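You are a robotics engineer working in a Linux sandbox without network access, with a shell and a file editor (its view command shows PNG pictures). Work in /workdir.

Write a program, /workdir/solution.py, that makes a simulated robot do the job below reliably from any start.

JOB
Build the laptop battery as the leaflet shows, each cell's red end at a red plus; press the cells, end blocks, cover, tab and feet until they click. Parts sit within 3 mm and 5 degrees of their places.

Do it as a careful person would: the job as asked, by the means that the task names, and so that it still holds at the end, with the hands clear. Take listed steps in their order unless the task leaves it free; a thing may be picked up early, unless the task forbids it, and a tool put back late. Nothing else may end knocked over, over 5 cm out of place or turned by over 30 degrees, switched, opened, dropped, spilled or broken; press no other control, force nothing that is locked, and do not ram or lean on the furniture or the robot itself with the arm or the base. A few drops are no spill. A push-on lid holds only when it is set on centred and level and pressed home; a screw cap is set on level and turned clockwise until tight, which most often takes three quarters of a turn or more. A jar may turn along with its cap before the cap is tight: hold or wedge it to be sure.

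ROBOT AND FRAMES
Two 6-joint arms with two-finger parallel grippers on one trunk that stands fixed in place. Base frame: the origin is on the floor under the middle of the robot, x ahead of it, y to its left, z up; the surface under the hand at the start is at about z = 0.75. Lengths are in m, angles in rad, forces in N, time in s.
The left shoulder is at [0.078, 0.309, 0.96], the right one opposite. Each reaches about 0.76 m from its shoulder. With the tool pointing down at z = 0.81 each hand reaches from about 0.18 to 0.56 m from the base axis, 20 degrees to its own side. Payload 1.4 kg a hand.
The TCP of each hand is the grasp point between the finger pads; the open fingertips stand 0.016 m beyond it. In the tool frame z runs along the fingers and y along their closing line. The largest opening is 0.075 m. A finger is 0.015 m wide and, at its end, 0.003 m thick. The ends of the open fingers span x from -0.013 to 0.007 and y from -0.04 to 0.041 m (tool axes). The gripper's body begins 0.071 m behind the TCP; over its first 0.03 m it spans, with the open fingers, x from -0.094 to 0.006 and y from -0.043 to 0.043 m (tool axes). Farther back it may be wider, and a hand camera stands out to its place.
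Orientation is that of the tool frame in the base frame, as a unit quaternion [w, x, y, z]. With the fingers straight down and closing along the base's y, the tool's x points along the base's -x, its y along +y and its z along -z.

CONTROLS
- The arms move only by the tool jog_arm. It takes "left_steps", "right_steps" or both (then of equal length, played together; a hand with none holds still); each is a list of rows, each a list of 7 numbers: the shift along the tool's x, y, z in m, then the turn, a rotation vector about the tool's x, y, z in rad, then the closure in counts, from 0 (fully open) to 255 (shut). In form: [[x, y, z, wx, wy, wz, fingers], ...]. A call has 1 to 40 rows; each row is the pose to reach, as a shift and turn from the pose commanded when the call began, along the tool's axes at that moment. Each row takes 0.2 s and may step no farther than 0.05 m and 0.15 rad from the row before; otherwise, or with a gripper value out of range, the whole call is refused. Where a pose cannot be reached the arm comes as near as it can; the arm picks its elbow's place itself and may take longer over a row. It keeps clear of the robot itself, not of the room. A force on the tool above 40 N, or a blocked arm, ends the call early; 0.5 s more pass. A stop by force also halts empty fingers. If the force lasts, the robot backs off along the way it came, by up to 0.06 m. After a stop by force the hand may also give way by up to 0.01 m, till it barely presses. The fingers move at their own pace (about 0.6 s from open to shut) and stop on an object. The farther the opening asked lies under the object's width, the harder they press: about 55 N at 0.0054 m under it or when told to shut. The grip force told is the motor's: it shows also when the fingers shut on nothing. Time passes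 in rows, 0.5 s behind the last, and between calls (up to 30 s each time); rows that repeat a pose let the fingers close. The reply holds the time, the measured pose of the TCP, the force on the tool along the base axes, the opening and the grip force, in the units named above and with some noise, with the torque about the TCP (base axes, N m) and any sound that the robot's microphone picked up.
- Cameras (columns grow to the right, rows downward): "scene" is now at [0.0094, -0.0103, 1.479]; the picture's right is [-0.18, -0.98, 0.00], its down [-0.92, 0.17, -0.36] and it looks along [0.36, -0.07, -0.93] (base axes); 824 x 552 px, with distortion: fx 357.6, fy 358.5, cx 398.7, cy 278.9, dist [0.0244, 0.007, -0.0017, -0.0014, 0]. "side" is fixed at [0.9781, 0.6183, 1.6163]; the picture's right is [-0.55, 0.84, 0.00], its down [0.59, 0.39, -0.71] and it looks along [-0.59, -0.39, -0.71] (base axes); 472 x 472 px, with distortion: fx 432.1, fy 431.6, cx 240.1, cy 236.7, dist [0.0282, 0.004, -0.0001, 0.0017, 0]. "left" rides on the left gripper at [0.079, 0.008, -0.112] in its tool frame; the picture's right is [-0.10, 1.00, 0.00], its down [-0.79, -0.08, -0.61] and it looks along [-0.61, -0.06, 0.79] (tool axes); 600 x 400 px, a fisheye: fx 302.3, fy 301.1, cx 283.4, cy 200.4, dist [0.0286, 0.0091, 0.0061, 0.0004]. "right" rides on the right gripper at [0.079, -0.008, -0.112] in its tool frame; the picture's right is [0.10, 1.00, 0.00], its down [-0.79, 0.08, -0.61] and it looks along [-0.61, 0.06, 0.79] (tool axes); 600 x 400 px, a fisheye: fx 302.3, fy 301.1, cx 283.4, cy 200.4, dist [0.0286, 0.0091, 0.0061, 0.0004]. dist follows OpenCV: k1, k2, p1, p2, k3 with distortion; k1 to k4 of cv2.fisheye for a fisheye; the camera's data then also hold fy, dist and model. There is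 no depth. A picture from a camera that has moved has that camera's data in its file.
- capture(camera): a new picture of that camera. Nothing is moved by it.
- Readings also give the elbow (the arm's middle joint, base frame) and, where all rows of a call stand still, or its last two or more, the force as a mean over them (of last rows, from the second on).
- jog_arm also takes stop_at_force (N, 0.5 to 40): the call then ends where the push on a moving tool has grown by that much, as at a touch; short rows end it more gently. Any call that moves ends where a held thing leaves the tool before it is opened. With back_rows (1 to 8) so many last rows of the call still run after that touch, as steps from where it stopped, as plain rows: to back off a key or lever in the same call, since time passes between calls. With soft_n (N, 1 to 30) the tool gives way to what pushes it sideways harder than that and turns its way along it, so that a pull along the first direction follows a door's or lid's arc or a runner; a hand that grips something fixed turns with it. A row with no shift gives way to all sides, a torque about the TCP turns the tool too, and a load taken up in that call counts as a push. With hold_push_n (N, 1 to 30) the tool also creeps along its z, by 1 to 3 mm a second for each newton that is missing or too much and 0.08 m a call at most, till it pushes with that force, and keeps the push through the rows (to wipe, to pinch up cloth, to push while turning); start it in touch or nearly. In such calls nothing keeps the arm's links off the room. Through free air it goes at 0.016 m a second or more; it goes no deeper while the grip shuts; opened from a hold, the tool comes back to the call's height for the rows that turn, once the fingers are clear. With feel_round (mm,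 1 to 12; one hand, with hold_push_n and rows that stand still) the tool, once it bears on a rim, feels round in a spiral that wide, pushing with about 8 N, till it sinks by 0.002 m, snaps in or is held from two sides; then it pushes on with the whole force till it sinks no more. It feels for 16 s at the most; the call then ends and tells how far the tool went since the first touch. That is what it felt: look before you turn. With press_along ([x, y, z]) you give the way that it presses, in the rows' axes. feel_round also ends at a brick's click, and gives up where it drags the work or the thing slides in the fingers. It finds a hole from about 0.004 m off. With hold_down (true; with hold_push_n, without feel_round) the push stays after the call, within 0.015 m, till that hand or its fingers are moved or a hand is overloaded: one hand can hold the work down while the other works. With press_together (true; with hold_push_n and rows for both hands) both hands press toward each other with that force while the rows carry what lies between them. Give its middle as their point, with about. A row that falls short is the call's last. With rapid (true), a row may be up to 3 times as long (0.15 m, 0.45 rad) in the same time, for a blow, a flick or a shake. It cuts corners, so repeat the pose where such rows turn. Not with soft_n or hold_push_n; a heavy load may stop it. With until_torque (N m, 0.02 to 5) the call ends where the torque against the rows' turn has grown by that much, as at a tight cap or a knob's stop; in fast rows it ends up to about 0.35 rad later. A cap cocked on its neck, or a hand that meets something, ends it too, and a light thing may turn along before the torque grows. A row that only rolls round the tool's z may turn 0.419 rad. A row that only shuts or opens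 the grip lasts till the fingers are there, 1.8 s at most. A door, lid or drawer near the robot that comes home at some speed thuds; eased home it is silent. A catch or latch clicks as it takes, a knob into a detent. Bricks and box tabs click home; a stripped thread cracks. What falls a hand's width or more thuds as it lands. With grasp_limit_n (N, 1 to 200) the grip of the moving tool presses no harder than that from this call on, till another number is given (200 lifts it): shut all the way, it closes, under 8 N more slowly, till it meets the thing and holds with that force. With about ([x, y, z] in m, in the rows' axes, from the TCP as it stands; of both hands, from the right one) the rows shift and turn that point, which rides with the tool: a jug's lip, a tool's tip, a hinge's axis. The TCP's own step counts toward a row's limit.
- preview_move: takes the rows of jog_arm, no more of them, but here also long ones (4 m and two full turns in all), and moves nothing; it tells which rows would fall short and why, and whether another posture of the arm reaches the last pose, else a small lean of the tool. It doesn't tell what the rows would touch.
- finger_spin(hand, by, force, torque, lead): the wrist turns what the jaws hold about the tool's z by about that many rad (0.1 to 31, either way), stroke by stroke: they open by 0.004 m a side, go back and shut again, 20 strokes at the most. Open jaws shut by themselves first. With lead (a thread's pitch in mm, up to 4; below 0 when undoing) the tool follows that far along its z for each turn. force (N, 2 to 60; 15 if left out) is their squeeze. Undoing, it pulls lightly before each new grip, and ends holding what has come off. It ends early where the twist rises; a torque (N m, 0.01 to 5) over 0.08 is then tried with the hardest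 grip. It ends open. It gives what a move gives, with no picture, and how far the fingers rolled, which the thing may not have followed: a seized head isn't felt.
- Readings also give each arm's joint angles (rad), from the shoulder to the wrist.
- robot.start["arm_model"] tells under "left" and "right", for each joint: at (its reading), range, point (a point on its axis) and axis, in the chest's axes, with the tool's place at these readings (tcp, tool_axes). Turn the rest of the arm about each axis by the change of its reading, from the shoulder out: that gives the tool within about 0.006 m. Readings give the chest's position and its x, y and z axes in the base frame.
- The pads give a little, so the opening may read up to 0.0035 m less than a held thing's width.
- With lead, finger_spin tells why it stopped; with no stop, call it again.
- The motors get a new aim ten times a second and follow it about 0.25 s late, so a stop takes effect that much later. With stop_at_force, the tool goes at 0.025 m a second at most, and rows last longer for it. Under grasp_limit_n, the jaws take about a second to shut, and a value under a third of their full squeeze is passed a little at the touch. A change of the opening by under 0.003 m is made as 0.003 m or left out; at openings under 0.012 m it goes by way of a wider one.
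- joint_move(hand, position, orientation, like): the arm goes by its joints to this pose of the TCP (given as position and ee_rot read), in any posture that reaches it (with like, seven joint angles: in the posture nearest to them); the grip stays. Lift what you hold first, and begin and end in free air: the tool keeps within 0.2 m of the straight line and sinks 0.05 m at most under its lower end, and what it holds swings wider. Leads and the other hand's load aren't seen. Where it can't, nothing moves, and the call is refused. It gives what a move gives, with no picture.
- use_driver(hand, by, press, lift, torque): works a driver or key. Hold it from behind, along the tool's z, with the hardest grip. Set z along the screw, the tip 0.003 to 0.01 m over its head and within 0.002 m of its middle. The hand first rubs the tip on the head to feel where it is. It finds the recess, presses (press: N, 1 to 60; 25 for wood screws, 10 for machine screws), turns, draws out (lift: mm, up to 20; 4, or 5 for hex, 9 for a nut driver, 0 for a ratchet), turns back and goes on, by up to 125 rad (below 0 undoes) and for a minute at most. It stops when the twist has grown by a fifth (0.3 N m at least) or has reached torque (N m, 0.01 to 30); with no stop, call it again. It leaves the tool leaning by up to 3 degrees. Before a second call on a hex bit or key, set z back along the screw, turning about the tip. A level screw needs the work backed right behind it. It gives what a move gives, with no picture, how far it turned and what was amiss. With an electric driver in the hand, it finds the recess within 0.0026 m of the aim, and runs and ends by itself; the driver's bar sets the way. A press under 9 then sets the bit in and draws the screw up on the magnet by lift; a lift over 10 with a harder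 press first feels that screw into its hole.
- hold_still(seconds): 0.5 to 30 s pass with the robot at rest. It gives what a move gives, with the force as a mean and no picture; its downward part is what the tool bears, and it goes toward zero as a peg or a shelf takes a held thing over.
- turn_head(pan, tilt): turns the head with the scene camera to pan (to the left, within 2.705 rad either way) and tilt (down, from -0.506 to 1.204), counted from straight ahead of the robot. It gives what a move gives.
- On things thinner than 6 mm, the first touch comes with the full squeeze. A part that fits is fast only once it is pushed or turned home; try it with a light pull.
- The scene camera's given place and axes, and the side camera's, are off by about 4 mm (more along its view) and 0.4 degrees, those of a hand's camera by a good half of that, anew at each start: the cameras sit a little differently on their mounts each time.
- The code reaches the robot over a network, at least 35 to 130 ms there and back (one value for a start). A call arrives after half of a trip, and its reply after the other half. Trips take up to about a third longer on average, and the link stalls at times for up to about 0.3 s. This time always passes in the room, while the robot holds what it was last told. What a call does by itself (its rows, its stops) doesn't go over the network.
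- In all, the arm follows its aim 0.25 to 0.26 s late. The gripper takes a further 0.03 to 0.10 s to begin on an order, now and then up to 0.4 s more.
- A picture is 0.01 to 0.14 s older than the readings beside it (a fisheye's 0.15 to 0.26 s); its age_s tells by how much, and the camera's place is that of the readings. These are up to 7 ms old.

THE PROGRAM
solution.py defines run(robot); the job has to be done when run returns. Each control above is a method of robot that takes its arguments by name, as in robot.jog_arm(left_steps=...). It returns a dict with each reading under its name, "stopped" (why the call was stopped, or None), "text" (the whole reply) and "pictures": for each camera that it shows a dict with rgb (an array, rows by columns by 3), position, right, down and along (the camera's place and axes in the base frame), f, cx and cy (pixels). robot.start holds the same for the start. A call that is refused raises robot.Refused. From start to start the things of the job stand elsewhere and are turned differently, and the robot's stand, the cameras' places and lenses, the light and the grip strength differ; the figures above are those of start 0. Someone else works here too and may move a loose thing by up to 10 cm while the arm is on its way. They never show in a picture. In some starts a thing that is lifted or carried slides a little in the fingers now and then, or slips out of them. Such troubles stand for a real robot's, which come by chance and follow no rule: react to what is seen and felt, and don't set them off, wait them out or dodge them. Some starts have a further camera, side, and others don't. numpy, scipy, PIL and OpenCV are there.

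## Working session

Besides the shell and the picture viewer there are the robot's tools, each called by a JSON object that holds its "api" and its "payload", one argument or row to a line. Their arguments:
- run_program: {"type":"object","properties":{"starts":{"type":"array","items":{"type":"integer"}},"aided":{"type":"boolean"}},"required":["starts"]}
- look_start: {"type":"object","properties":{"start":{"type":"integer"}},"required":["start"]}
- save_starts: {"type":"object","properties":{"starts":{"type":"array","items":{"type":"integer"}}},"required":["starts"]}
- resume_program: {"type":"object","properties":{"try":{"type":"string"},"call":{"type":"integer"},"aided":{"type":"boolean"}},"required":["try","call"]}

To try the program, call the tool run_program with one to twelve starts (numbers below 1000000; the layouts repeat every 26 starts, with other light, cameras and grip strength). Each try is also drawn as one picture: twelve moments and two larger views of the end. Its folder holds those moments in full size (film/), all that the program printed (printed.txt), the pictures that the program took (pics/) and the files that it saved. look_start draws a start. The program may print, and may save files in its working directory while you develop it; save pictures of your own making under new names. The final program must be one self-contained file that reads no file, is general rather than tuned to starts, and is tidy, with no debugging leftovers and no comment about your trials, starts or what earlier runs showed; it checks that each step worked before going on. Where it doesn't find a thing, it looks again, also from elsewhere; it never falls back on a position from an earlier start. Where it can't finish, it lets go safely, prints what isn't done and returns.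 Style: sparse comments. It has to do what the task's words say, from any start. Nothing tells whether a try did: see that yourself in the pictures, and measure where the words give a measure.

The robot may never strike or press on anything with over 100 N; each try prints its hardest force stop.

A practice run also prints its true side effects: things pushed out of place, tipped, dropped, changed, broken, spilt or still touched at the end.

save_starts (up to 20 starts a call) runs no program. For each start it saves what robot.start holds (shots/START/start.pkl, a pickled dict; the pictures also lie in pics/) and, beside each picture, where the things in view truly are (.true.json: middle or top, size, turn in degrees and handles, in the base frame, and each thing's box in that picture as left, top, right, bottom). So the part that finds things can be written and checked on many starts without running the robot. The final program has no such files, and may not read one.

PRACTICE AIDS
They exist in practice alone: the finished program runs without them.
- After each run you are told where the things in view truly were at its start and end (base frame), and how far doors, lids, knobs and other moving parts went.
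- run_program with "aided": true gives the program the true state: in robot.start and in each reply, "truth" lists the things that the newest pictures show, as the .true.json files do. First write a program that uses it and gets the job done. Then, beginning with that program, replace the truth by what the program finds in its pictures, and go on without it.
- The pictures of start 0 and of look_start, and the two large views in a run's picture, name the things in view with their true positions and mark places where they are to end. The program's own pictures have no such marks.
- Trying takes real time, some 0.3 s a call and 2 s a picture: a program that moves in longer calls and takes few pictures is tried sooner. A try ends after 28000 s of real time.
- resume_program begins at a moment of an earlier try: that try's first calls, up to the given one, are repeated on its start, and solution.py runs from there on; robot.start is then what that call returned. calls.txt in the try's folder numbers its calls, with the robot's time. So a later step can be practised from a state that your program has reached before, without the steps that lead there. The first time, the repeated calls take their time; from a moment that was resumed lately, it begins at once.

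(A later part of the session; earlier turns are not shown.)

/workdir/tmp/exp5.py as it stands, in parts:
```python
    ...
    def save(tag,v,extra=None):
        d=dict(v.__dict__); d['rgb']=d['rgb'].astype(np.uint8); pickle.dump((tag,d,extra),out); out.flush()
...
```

```bash
cd /workdir && python3 - <<'E'
from PIL import Image, ImageDraw
import glob
ids=[439,442,444,446,448,452,455,458,461]
im=Image.new('RGB',(1800,1200))
for k,i in enumerate(ids):
    f=glob.glob(f'runs/052_start205/pics/{i:03d}_*.png')[0]
    a=Image.open(f).convert('RGB').resize((600,400)); ImageDraw.Draw(a).text((5,5),f.split('/')[-1],fill=(255,255,0))
    im.paste(a,(k%3*600,k//3*400))
im.save('tmp/v205.png')
E
sed -n 436,465p runs/052_start205/calls.txt | cut -c1-160
```

```text
436 817.0 s capture
437 822.3 s jog_arm
438 823.6 s joint_move
439 823.7 s capture
440 826.7 s joint_move
441 830.4 s jog_arm
442 830.5 s capture
443 838.7 s jog_arm
444 838.8 s capture
445 841.7 s jog_arm
446 841.8 s capture
447 846.0 s jog_arm
448 846.1 s capture
449 852.1 s jog_arm
450 856.1 s jog_arm
451 857.4 s joint_move
452 857.5 s capture
453 862.9 s joint_move
454 866.7 s jog_arm
455 866.8 s capture
456 874.9 s jog_arm
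457 876.2 s joint_move
458 876.3 s capture
459 883.2 s joint_move
460 886.9 s jog_arm
461 887.0 s capture
462 896.5 s jog_arm
463 897.7 s joint_move
464 899.0 s joint_move
465 902.6 s jog_armTraceback (most recent call last):
  File "<stdin>", line 6, in <module>
IndexError: list index out of range
```

View /workdir/tmp/v205.png

```text
The path /workdir/tmp/v205.png does not exist. Please provide a valid path.
```

```bash
cd /workdir && ls runs/052_start205/pics | grep png | sort -n | sed -n 100,125p | tr '\n' ' '; sed -n 410,436p runs/052_start205/calls.txt | tr '\n' ';'
```

```text
462_left.png 464_left.png 472_right.png 485_right.png 488_scene.png 491_left.png 493_left.png 495_left.png 497_left.png 501_scene.png 504_left.png 507_scene.png 510_left.png 515_right.png 517_right.png 519_right.png 521_right.png 524_right.png 526_right.png 531_left.png 533_left.png 538_right.png 540_right.png 543_right.png 545_right.png 547_right.png 410 767.3 s jog_arm;411 769.9 s jog_arm;412 771.3 s jog_arm;413 774.4 s jog_arm;414 774.5 s capture;415 778.5 s jog_arm;416 778.6 s capture;417 782.6 s jog_arm;418 787.5 s jog_arm;419 788.8 s joint_move;420 790.0 s joint_move;421 794.7 s jog_arm;422 797.3 s jog_arm;423 797.4 s capture;424 800.3 s jog_arm;425 801.5 s jog_arm;426 803.7 s jog_arm;427 804.9 s jog_arm;428 807.0 s jog_arm;429 807.8 s jog_arm;430 809.6 s jog_arm;431 810.4 s jog_arm;432 811.6 s jog_arm;433 813.0 s jog_arm;434 814.5 s jog_arm;435 816.9 s jog_arm;436 817.0 s capture;
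```

```bash
cd /workdir && python3 - <<'E'
from PIL import Image, ImageDraw
import glob,os
fs=sorted(glob.glob('runs/052_start205/pics/*.png'),key=lambda f:int(os.path.basename(f).split('_')[0]))
print([os.path.basename(f) for f in fs[:6]], len(fs))
caps=[l.split()[0] for l in open('runs/052_start205/calls.txt') if 'capture' in l]; print(len(caps))
off=len(fs)-len(caps)
im=Image.new('RGB',(1800,1600))
for k,j in enumerate(range(86,98)):
    f=fs[j]
    a=Image.open(f).convert('RGB').resize((600,400)); ImageDraw.Draw(a).text((5,5),f.split('/')[-1]+' call '+caps[j-off],fill=(255,255,0))
    im.paste(a,(k%3*600,k//3*400))
im.save('tmp/v205.png')
E
```

```text
['000_scene.png', '000_left.png', '000_right.png', '000_side.png', '004_scene.png', '008_left.png'] 707
703
```

View /workdir/tmp/v205.png

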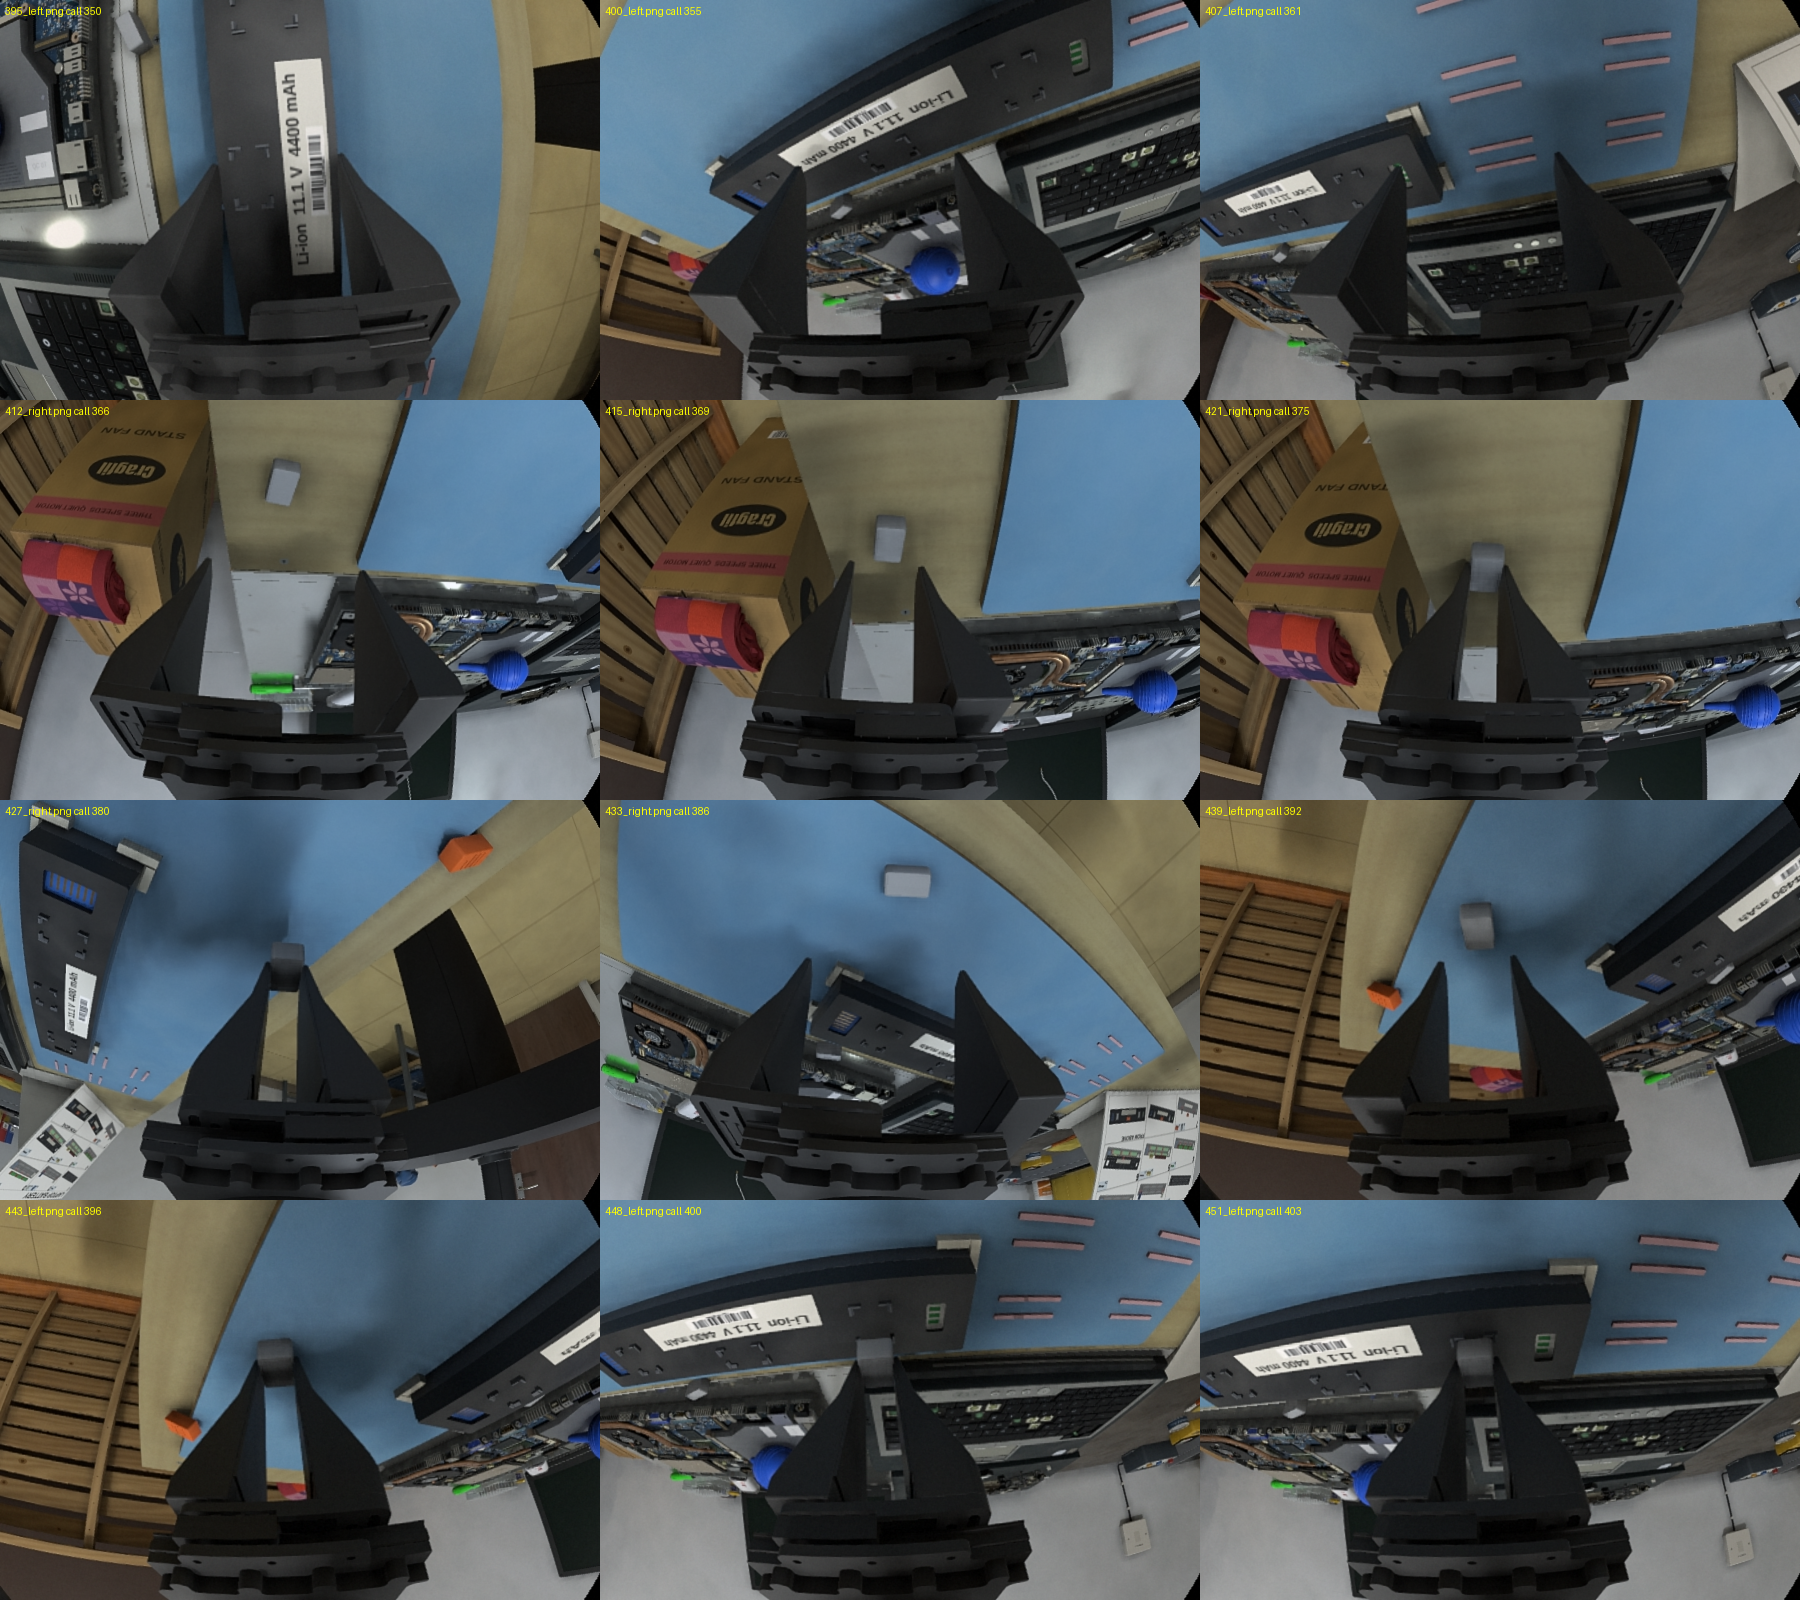

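```bash
cd /workdir && python3 - <<'E'
from PIL import Image, ImageDraw
import glob,os
fs=sorted(glob.glob('runs/052_start205/pics/*.png'),key=lambda f:int(os.path.basename(f).split('_')[0]))
caps=[l.split()[0] for l in open('runs/052_start205/calls.txt') if 'capture' in l]
off=len(fs)-len(caps)
im=Image.new('RGB',(1800,1200))
for k,j in enumerate(range(99,108)):
    f=fs[j]
    a=Image.open(f).convert('RGB').resize((600,400)); ImageDraw.Draw(a).text((5,5),f.split('/')[-1]+' call '+caps[j-off],fill=(255,255,0))
    im.paste(a,(k%3*600,k//3*400))
im.save('tmp/v205.png')
E
```

```text
(no output)
```

View /workdir/tmp/v205.png

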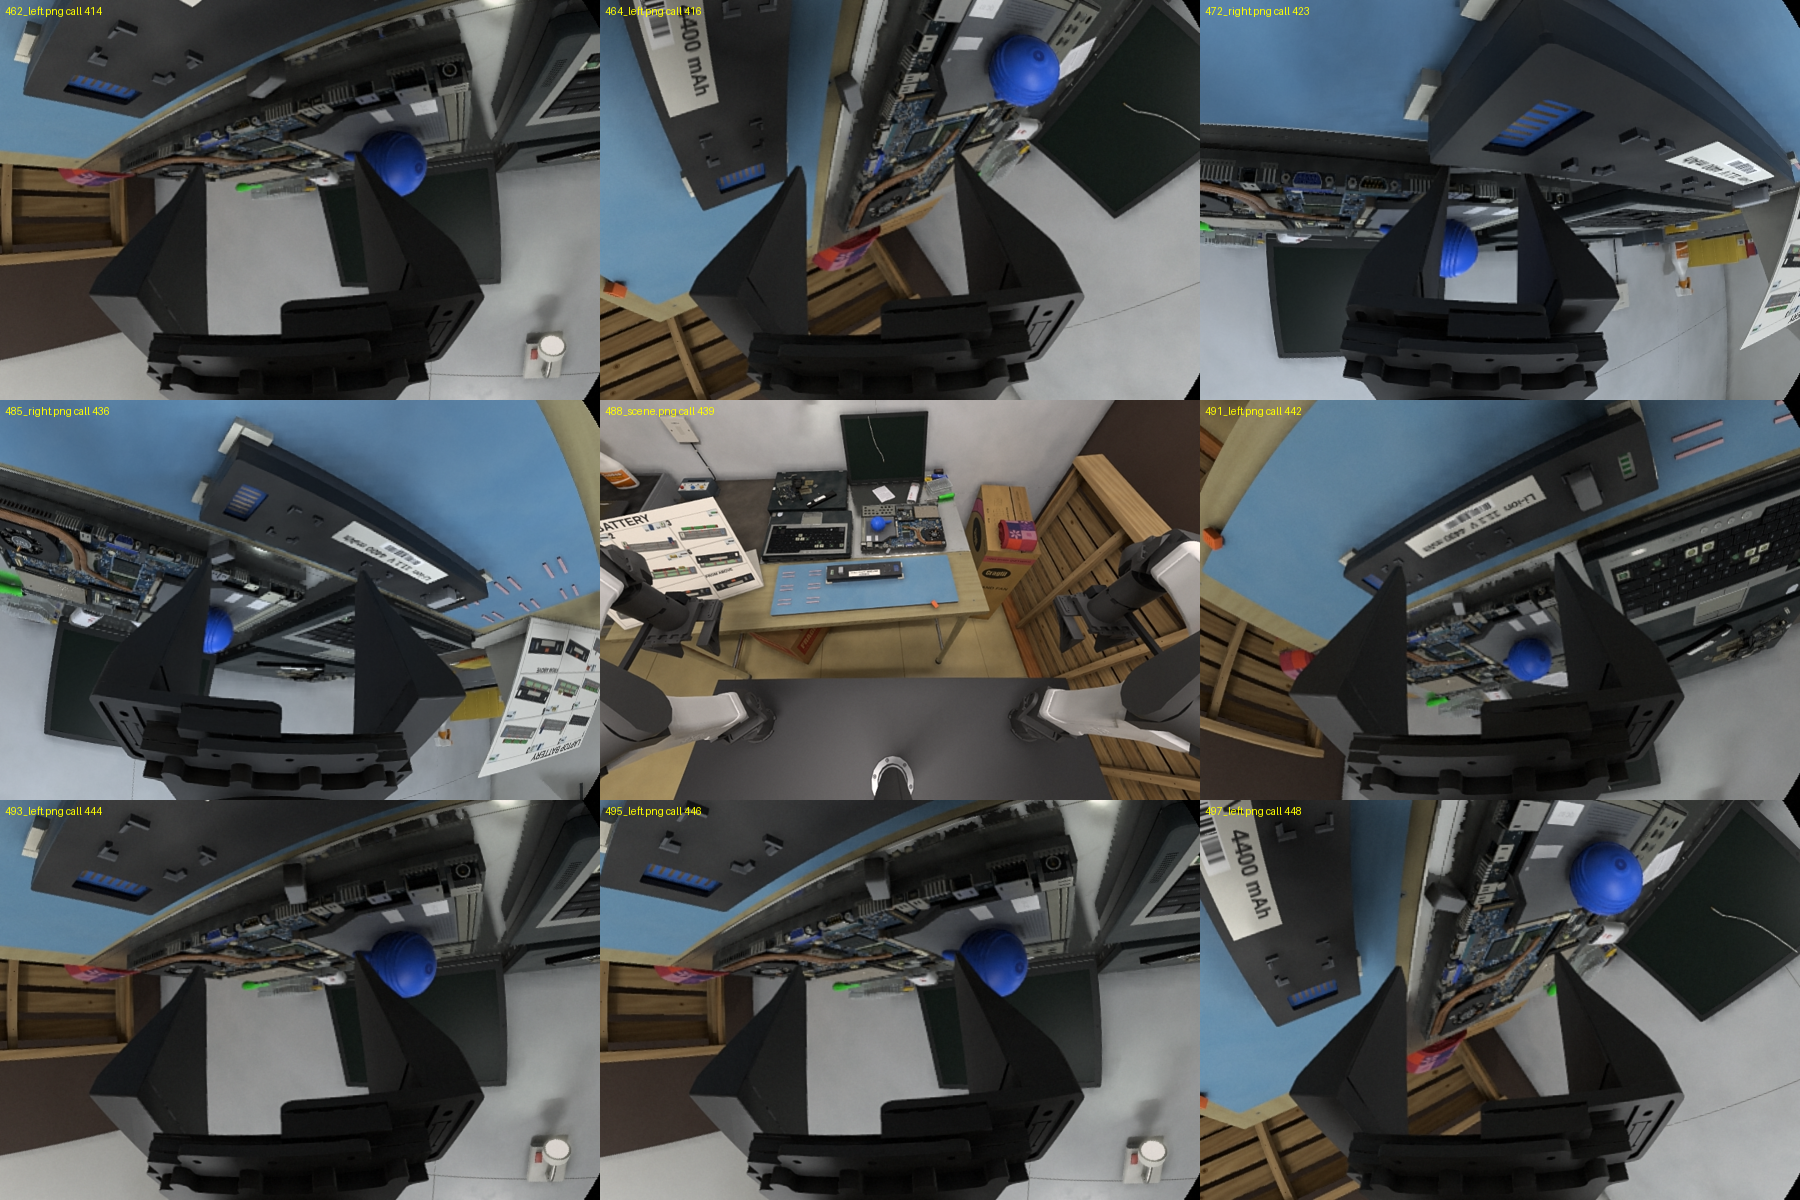

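```bash
cd /workdir && cat src/50_vision.py src/30_solid.py; cat dev/logwrap.py
```

```text
# ---------------------------------------------------------------- vision

TONE_AXES = np.array([[1 / 3, 1 / 3, 1 / 3], [1.3, 0, -1.3], [-0.75, 1.5, -0.75]], np.float32)


def tone(rgb):
    """Log brightness, warmth and greenness: their differences do not depend on the light."""
    return np.log(rgb + 10) @ TONE_AXES.T


def told_pose(picture):
    axes = np.column_stack([picture["right"], picture["down"], picture["along"]])
    return pose(np.array(picture["position"]) * 1000, Rotation.from_matrix(axes).as_matrix())


class View:
    """A picture, its lens and the camera's pose T."""

    def __init__(self, picture, T):
        self.rgb, self.T = np.asarray(picture["rgb"], np.float32), T
        self.focal = np.array([picture["f"], picture.get("fy", picture["f"])])
        self.centre = np.array([picture["cx"], picture["cy"]])
        self.lens = np.array(picture.get("dist", np.zeros(5)))
        self.fisheye = picture.get("model") == "fisheye"
        self.hidden = np.zeros(self.rgb.shape[:2], np.uint8)

    @property
    def eye(self):
        return self.T[:3, 3]

    def project(self, points):
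        x, y, z = np.moveaxis((points - self.eye) @ self.T[:3, :3], -1, 0)
        k = self.lens
        if self.fisheye:
            r = np.maximum(np.hypot(x, y), 1e-9)
            angle = np.arctan2(r, z)
            scale = angle * np.polyval([*k[::-1], 1], angle ** 2) / r
            return np.stack([x * scale, y * scale], -1) * self.focal + self.centre
        x, y = np.clip([x, y] / np.maximum(z, 1e-6), -3, 3)
        r2 = x * x + y * y
        scale = np.polyval([k[4], k[1], k[0], 1], r2) + 2 * (k[2] * y + k[3] * x)
        return np.stack([x * scale + k[3] * r2, y * scale + k[2] * r2], -1) * self.focal + self.centre

    def hide(self, solids, margin):
        """Marks the pixels that the solids cover."""
        self.hidden[:] = 0
        for solid in solids:
            ends = solid.corners[solid.edges[:, :2]]
            pixels = self.project(np.linspace(ends[:, 0], ends[:, 1], 5).reshape(-1, 3))
            cv2.fillConvexPoly(self.hidden, cv2.convexHull(np.clip(pixels, -3000, 3000).round().astype(np.int32)), 1)
        self.hidden = cv2.dilate(self.hidden, np.ones((2 * margin + 1,) * 2, np.uint8))

    def sample(self, pixels):
        """Colours at a 2-d array of pixels, and which of them are in clear view."""
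        pixels = pixels.astype(np.float32)
        rgb = cv2.remap(self.rgb, pixels, None, cv2.INTER_LINEAR, borderMode=cv2.BORDER_REPLICATE)
        return rgb, cv2.remap(self.hidden, pixels, None, cv2.INTER_NEAREST, borderValue=1) == 0


class Outline:
    """Points on the visible edges of some solids, and the picture's profile across each."""

    def __init__(self, view, solids, others, pivot, cov, spacing):
        ends = np.concatenate([solid.edges_from(view.eye) for solid in solids])
        along = ends[:, 1] - ends[:, 0]
        nearest = np.clip(np.sum((view.eye - ends[:, 0]) * along, 1) / norm(along) ** 2, 0, 1)
        distance = norm(ends[:, 0] + nearest[:, None] * along - view.eye)
        count = np.round(norm(along) * view.focal[0] / distance / spacing + 0.2).astype(int)
        edge = np.repeat(np.arange(len(ends)), count)
        share = (np.arange(len(edge)) - (np.cumsum(count) - count)[edge] + 0.5) / count[edge]
        points, along = ends[edge, 0] + share[:, None] * along[edge], unit(along[edge])
        pixels = view.project(points)
        tangent = unit(view.project(points + 0.1 * along) - pixels)
        cells = np.c_[pixels // (0.8 * spacing), np.abs(tangent[:, 0]) > 0.7]
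        keep = np.unique(cells, axis=0, return_index=True)[1]
        keep = keep[np.all((pixels[keep] > 3) & (pixels[keep] < np.array(view.hidden.shape[::-1]) - 4), 1)]
        keep = keep[view.hidden[pixels[keep, 1].astype(int), pixels[keep, 0].astype(int)] == 0]

        sight = points[keep] - view.eye
        across = unit(np.cross(sight, along[keep]))
        aside = across * norm(sight)[:, None] * 1.2 / view.focal[0]
        depth, colour, _ = cast(solids + others, view.eye, unit(np.vstack([sight, sight - aside, sight + aside])))
        depth, colour = depth.reshape(3, -1), tone(colour).reshape(3, -1, 3)
        step = colour[2] - colour[1]
        good = (depth[0] > norm(sight) - 0.7) & (depth.min(0) > norm(sight) - 12) & ~(norm(step) < 0.25)
        keep, across, self.step = keep[good], across[good], step[good]
        self.points, self.pixels, tangent = points[keep], pixels[keep], tangent[keep]
        self.count = len(keep)
        if not self.count:
            return
        normal = tangent[:, ::-1] * (-1, 1)
        gain = np.sum((view.project(self.points + 0.1 * across) - self.pixels) * normal, 1) / 0.1
        self.normal = normal * np.sign(gain)[:, None]
        self.jacobian = np.abs(gain)[:, None] * np.c_[across, np.cross(self.points - pivot, across)]
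        sigma = np.sqrt(np.sum(self.jacobian @ cov * self.jacobian, 1))
        self.range = int(np.clip(3 * np.median(sigma), 3, 70)) + 4
        self.read_profiles(view, tangent)

    def read_profiles(self, view, tangent):
        self.offsets = np.arange(-self.range, self.range + 1)
        lines = self.pixels[:, None] + self.offsets[:, None] * self.normal[:, None]
        samples = [view.sample(lines + shift * tangent[:, None]) for shift in (-1, 0, 1)]
        rgb = np.mean([s[0] for s in samples], 0)
        clear = ndimage.minimum_filter1d(samples[1][1], 5, axis=1)
        change = ndimage.correlate1d(tone(rgb), [-0.5, -0.5, 0, 0.5, 0.5], axis=1)
        size = norm(change) + 1e-6
        known = np.isfinite(self.step[:, :1])
        agree = np.where(known, np.maximum(np.sum(change * unit(self.step)[:, None], 2), 0) / size, 0.8)
        scale = np.where(known, 0.06 + 0.3 * norm(self.step)[:, None], 0.4)
        self.response = np.tanh(size * agree / scale) * agree ** 2 * clear
        self.slope = norm(ndimage.correlate1d(rgb, [-0.25, -0.75, 0, 0.75, 0.25], axis=1))

    def search(self, mean, cov):
        """The step, within the prior, that lays the most edge points on fitting edges."""
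        rng, root = np.random.default_rng(0), np.linalg.cholesky(cov)
        rows = rng.permutation(self.count)[:350]
        centre, shape = np.zeros(6), np.eye(6) * 1.2
        for _ in range(7):
            trials = centre + rng.standard_normal((700, 6)) @ shape.T
            shifts = (mean + trials @ root.T) @ self.jacobian[rows].T
            width = max(np.median(shifts.std(0)) / 3, 0.7)
            wide = ndimage.maximum_filter1d(self.response[rows], 2 * int(width / 1.5) + 1, axis=1)
            wide = np.pad(ndimage.gaussian_filter1d(wide, width, axis=1), ((0, 0), (1, 1)))
            columns = np.clip(np.round(shifts).astype(int) + self.range + 1, 0, 2 * self.range + 2)
            score = wide[np.arange(len(rows)), columns].mean(1) - 0.002 * np.sum(trials ** 2, 1)
            best = trials[np.argsort(-score)[:35]]
            centre, shape = best[:12].mean(0), np.linalg.cholesky(1.2 * np.cov(best.T) + 1e-6 * np.eye(6))
        return mean + root @ centre

    def nearest_edges(self, expected, slack):
        """For each profile the place and strength of the best edge near the expected place."""
        before, here, after = self.slope[:, :-2], self.slope[:, 1:-1], self.slope[:, 2:]
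        places = self.offsets[1:-1] + np.clip(0.5 * (after - before) / (2 * here - before - after + 1e-6), -0.5, 0.5)
        strength = self.response[:, 1:-1] * ((here > before) & (here >= after))
        pick = np.arange(self.count), np.argmax(strength / (1 + ((places - expected[:, None]) / slack) ** 2), 1)
        return places[pick], strength[pick]

    def refine(self, mean, cov, slack):
        """Robust least squares: the step, its covariance and the share of the edges found."""
        step, prior = np.zeros(6), np.linalg.inv(cov)
        for width in np.geomspace(slack, 0.9, 5):
            places, strength = self.nearest_edges(self.jacobian @ step, 1.5 * width)
            weight = strength / (1 + ((places - self.jacobian @ step) / width) ** 2) ** 2
            weighted = self.jacobian.T * weight / (0.5 + weight.sum() / 100)
            information = prior + weighted @ self.jacobian
            step = np.linalg.solve(information, prior @ mean + weighted @ places)
        found = strength * np.exp(-0.5 * (places - self.jacobian @ step) ** 2)
        return step, np.linalg.inv(information), found.mean()


class Fit:
    """A pose, its covariance, and how well and at how many points the picture bears it out."""

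    def __init__(self, T, cov, score=0.0, count=0):
        self.T, self.cov, self.score, self.count = T, cov, score, count


def align(view, model, prior, cov, others=(), spacing=3.0, search=True):
    """Moves the model from its prior pose until its edges lie on those of the picture."""
    fit = Fit(prior, cov)
    for slack in ((None, 4.0, 1.5) if search else (3.0, 1.5)):
        outline = Outline(view, moved(model, fit.T), list(others), fit.T[:3, 3], cov * (slack is None), spacing)
        if outline.count < 8:
            return Fit(prior, cov)
        if slack is None:
            fit = Fit(nudged(fit.T, outline.search(np.zeros(6), cov)), cov)
        else:
            step, after, score = outline.refine(offset(prior, fit.T), cov, slack)
            fit = Fit(nudged(fit.T, step), after, score, outline.count)
    return fit


# ---------------------------------------------------------------- solids

class Solid:
    """A coloured convex body, used both to predict pictures and to keep clear of things."""

    def __init__(self, corners, colour):
        self.corners, self.colour = np.array(corners, float), colour
        hull = ConvexHull(self.corners)
        _, first, face = np.unique(hull.equations.round(4) + 0.0, axis=0, return_index=True, return_inverse=True)
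        self.normals, self.offsets = hull.equations[first, :3], hull.equations[first, 3]
        self.edges = np.array([[*np.delete(simplex, k), face[i], face[j]]
                               for i, simplex in enumerate(hull.simplices)
                               for k, j in enumerate(hull.neighbors[i]) if face[i] < face[j]])
        self.sharp = np.sum(self.normals[self.edges[:, 2]] * self.normals[self.edges[:, 3]], 1) < 0.5
        self.middle = self.corners.mean(0)
        self.radius = norm(self.corners - self.middle).max()

    def moved(self, T):
        new = copy.copy(self)
        new.corners, new.middle = apply(T, self.corners), apply(T, self.middle)
        new.normals = self.normals @ T[:3, :3].T
        new.offsets = self.offsets - new.normals @ T[:3, 3]
        return new

    def distance(self, points):
        return (self.normals @ points.T + self.offsets[:, None]).max(0)

    def edges_from(self, eye):
        front = (self.normals @ eye + self.offsets > 0)[self.edges[:, 2:]]
        return self.corners[self.edges[(front[:, 0] != front[:, 1]) | (front[:, 0] & self.sharp), :2]]


def box(x, y, z, colour=None):
    return Solid(list(itertools.product(x, y, z)), colour)


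def both(half, middle=0.0):
    return middle - half, middle + half


def rounded_box(x, y, z, cut, colour):
    ring = [*itertools.product(both(x), both(y - cut)), *itertools.product(both(x - cut), both(y))]
    return Solid([(*p, h) for p in ring for h in z], colour)


def rod(x, radius, colour):
    angles = np.arange(24) * np.pi / 12
    return Solid([(end, radius * np.cos(a), radius * np.sin(a)) for end in x for a in angles], colour)


def moved(solids, T):
    return [solid.moved(T) for solid in solids]


def shade(normals):
    return 0.5 + 0.5 * np.maximum(normals[..., 2:], -0.2)


def cast(solids, eye, rays):
    """Depth, shaded colour (NaN where unknown) and index of the first solid on each ray."""
    depth, colour, index = np.full(len(rays), np.inf), np.full((len(rays), 3), np.nan), np.full(len(rays), -1)
    for i, solid in enumerate(solids):
        toward = solid.middle - eye
        near = np.flatnonzero(toward @ toward - (rays @ toward) ** 2 < solid.radius ** 2)
        if not len(near):
            continue
        slope = solid.normals @ rays[near].T + 1e-12
        reach = -(solid.normals @ eye + solid.offsets)[:, None] / slope
        entries = np.where(slope < 0, reach, -np.inf)
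        enter = entries.max(0)
        hit = (enter > 0) & (enter < np.where(slope > 0, reach, np.inf).min(0)) & (enter < depth[near])
        depth[near[hit]], index[near[hit]] = enter[hit], i
        light = shade(solid.normals[entries[:, hit].argmax(0)])
        colour[near[hit]] = np.nan if solid.colour is None else light * solid.colour
    return depth, colour, index


def clearance(points, solids, enough=30.0):
    """The least distance of the points from the solids, negative inside, at most `enough`."""
    low, high = points.min(0), points.max(0)
    for solid in solids:
        if np.all(solid.corners.min(0) < high + max(enough, 0)) and np.all(solid.corners.max(0) > low - max(enough, 0)):
            enough = min(enough, solid.distance(points).min())
    return enough




# ======== development only ========
import pickle as _pk, time as _tm
class _Log:
    def __init__(s, robot):
        s._r = robot; s.start = robot.start; s.Refused = robot.Refused; s.n = 0; s.old = []; s.truth = s.M = s.yaw = None; s.t = 0
        if globals().get('_REPLAY'):
            import sys; sys.path += ['/workdir/dev']
            from rd import readlog
            s.old = readlog(_REPLAY[0])[:_REPLAY[1] + 1]; s.start = s.old[0][2]
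            s.undo = _use_old() if len(_REPLAY) > 2 else []
        s.f = open('log.pkl', 'wb'); s._put('start', {}, s.start)
    def _put(s, name, kw, r):
        if isinstance(r, dict):
            s.t = r.get('time_s', s.t)
            if r.get('pictures'): s.truth = r.get('truth')
            r = dict(r); r['pictures'] = {c: dict(p, rgb=cv2.imencode('.png', p['rgb'])[1]) for c, p in (r.get('pictures') or {}).items()}
        _pk.dump((name, kw, r), s.f); s.f.flush()
    def __getattr__(s, name):
        def call(**kw):
            s.n += 1
            if s.n < len(s.old):
                assert s.old[s.n][0] == name, ('replay differs', s.n, name)
                r = s.old[s.n][2]; s._put(name, kw, r)
                if s.n == len(s.old) - 1:
                    print('==== live from here')
                    for f, code, defaults in s.undo: f.__code__, f.__defaults__ = code, defaults
                if isinstance(r, str): raise s.Refused(r)
                return r
            try: r = getattr(s._r, name)(**kw)
            except s.Refused as e:
                s._put(name, kw, 'REFUSED ' + str(e)); raise
            s._put(name, kw, r); return r
        return call
def _use_old():
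    import types
    from rd import rundir
    ns, undo, G = {}, [], globals(); exec(compile(open(rundir(_REPLAY[0]) + '/solution.py').read().split('# ======== dev')[0], 'old', 'exec'), ns)
    def swap(old, new):
        old, new = (getattr(f, 'fget', f) for f in (old, new))
        if isinstance(old, types.FunctionType) and old.__code__.co_filename == 'old' and old.__code__.co_freevars == new.__code__.co_freevars:
            undo.append((new, new.__code__, new.__defaults__)); new.__code__, new.__defaults__ = old.__code__, old.__defaults__
    for k, v in ns.items():
        if k == 'run': continue
        if k not in G: G[k] = types.FunctionType(v.__code__, G, k, v.__defaults__) if isinstance(v, types.FunctionType) else v
        elif isinstance(v, type) and v is not G[k]:
            for n, f in vars(v).items():
                if n in vars(G[k]): swap(f, vars(G[k])[n])
                elif isinstance(f, types.FunctionType): setattr(G[k], n, types.FunctionType(f.__code__, G, n, f.__defaults__))
        else: swap(v, G[k])
    return undo
_run = run
def run(robot):
    global _LOG
    _LOG = _Log(robot); t = _tm.time(); c = _tm.process_time()
    try: _run(_LOG)
    finally: print('calls', _LOG.n, 'sim s', round(_LOG.t), 'MB', __import__('resource').getrusage(0).ru_maxrss // 1024, 'real s', round(_tm.time() - t), 'cpu s', round(_tm.process_time() - c))
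import warnings as _w; _w.filterwarnings('ignore', 'Gimbal')
np.set_printoptions(suppress=True, precision=1, linewidth=200)
_NAMES = {'green round cell': 'cell', 'blue contact block': 'block', 'white charge gauge': 'gauge', 'red protection board': 'board', 'yellow thermal cutout': 'cutout', 'black battery cover': 'cover', 'orange release tab': 'tab', 'grey battery foot': 'foot'}
_dbg = None
def _fmt(a):
    if isinstance(a, np.ndarray) and a.shape == (4, 4): a = np.r_[a[:3, 3], Rotation.from_matrix(a[:3, :3]).as_euler('xyz')]
    if isinstance(a, np.ndarray): return '[' + ' '.join(f'{v:.1f}' for v in (a / [1, 1, 1, DEG, DEG, DEG] if a.shape == (6,) else a.ravel())) + ']'
    return f'{a:.2f}' if isinstance(a, (float, np.floating)) else str(a)
def note(*a, view=None, truth=None):
    global _dbg, _vf
    if _dbg is None: _dbg = open('dbg.txt', 'w', buffering=1); _vf = open('vposes.pkl', 'wb')
    extra = ''
    if view is not None: _pk.dump((_LOG.n, view.T, np.packbits(view.hidden)), _vf); _vf.flush()
    if truth is not None and _LOG.truth:
        mat = [t for t in _LOG.truth if 'mat board' in t['name'] and 'centre' in t]
        if mat: _LOG.M = pose(np.r_[np.array(mat[0]['centre'][:2]) * 1000, 760], EZ * mat[0]['yaw'] * DEG) @ pose((0, 40, 0)); _LOG.yaw = mat[0]['yaw']
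        c = [(apply(inv(_LOG.M), np.array(t['centre']) * 1000), t) for t in _LOG.truth if _NAMES.get(t['name']) == truth.name and 'centre' in t and _LOG.M is not None]
        if c:
            p, t = min(c, key=lambda e: norm(e[0] - a[-1][:3, 3])); extra = f"TRUE {_fmt(p)} y{(t.get('yaw', 0) - _LOG.yaw + 180) % 360 - 180:.0f} t{t.get('tilt')}"
    print(_LOG.n, *map(_fmt, a), extra, file=_dbg)
def skip(job, seat):
    if globals().get('_UNTIL') and SEATS.index(seat) > [s.name for s in SEATS].index(_UNTIL): return True
    return bool(globals().get('_ONLY')) and not any(seat.name.startswith(n) for n in _ONLY)
```

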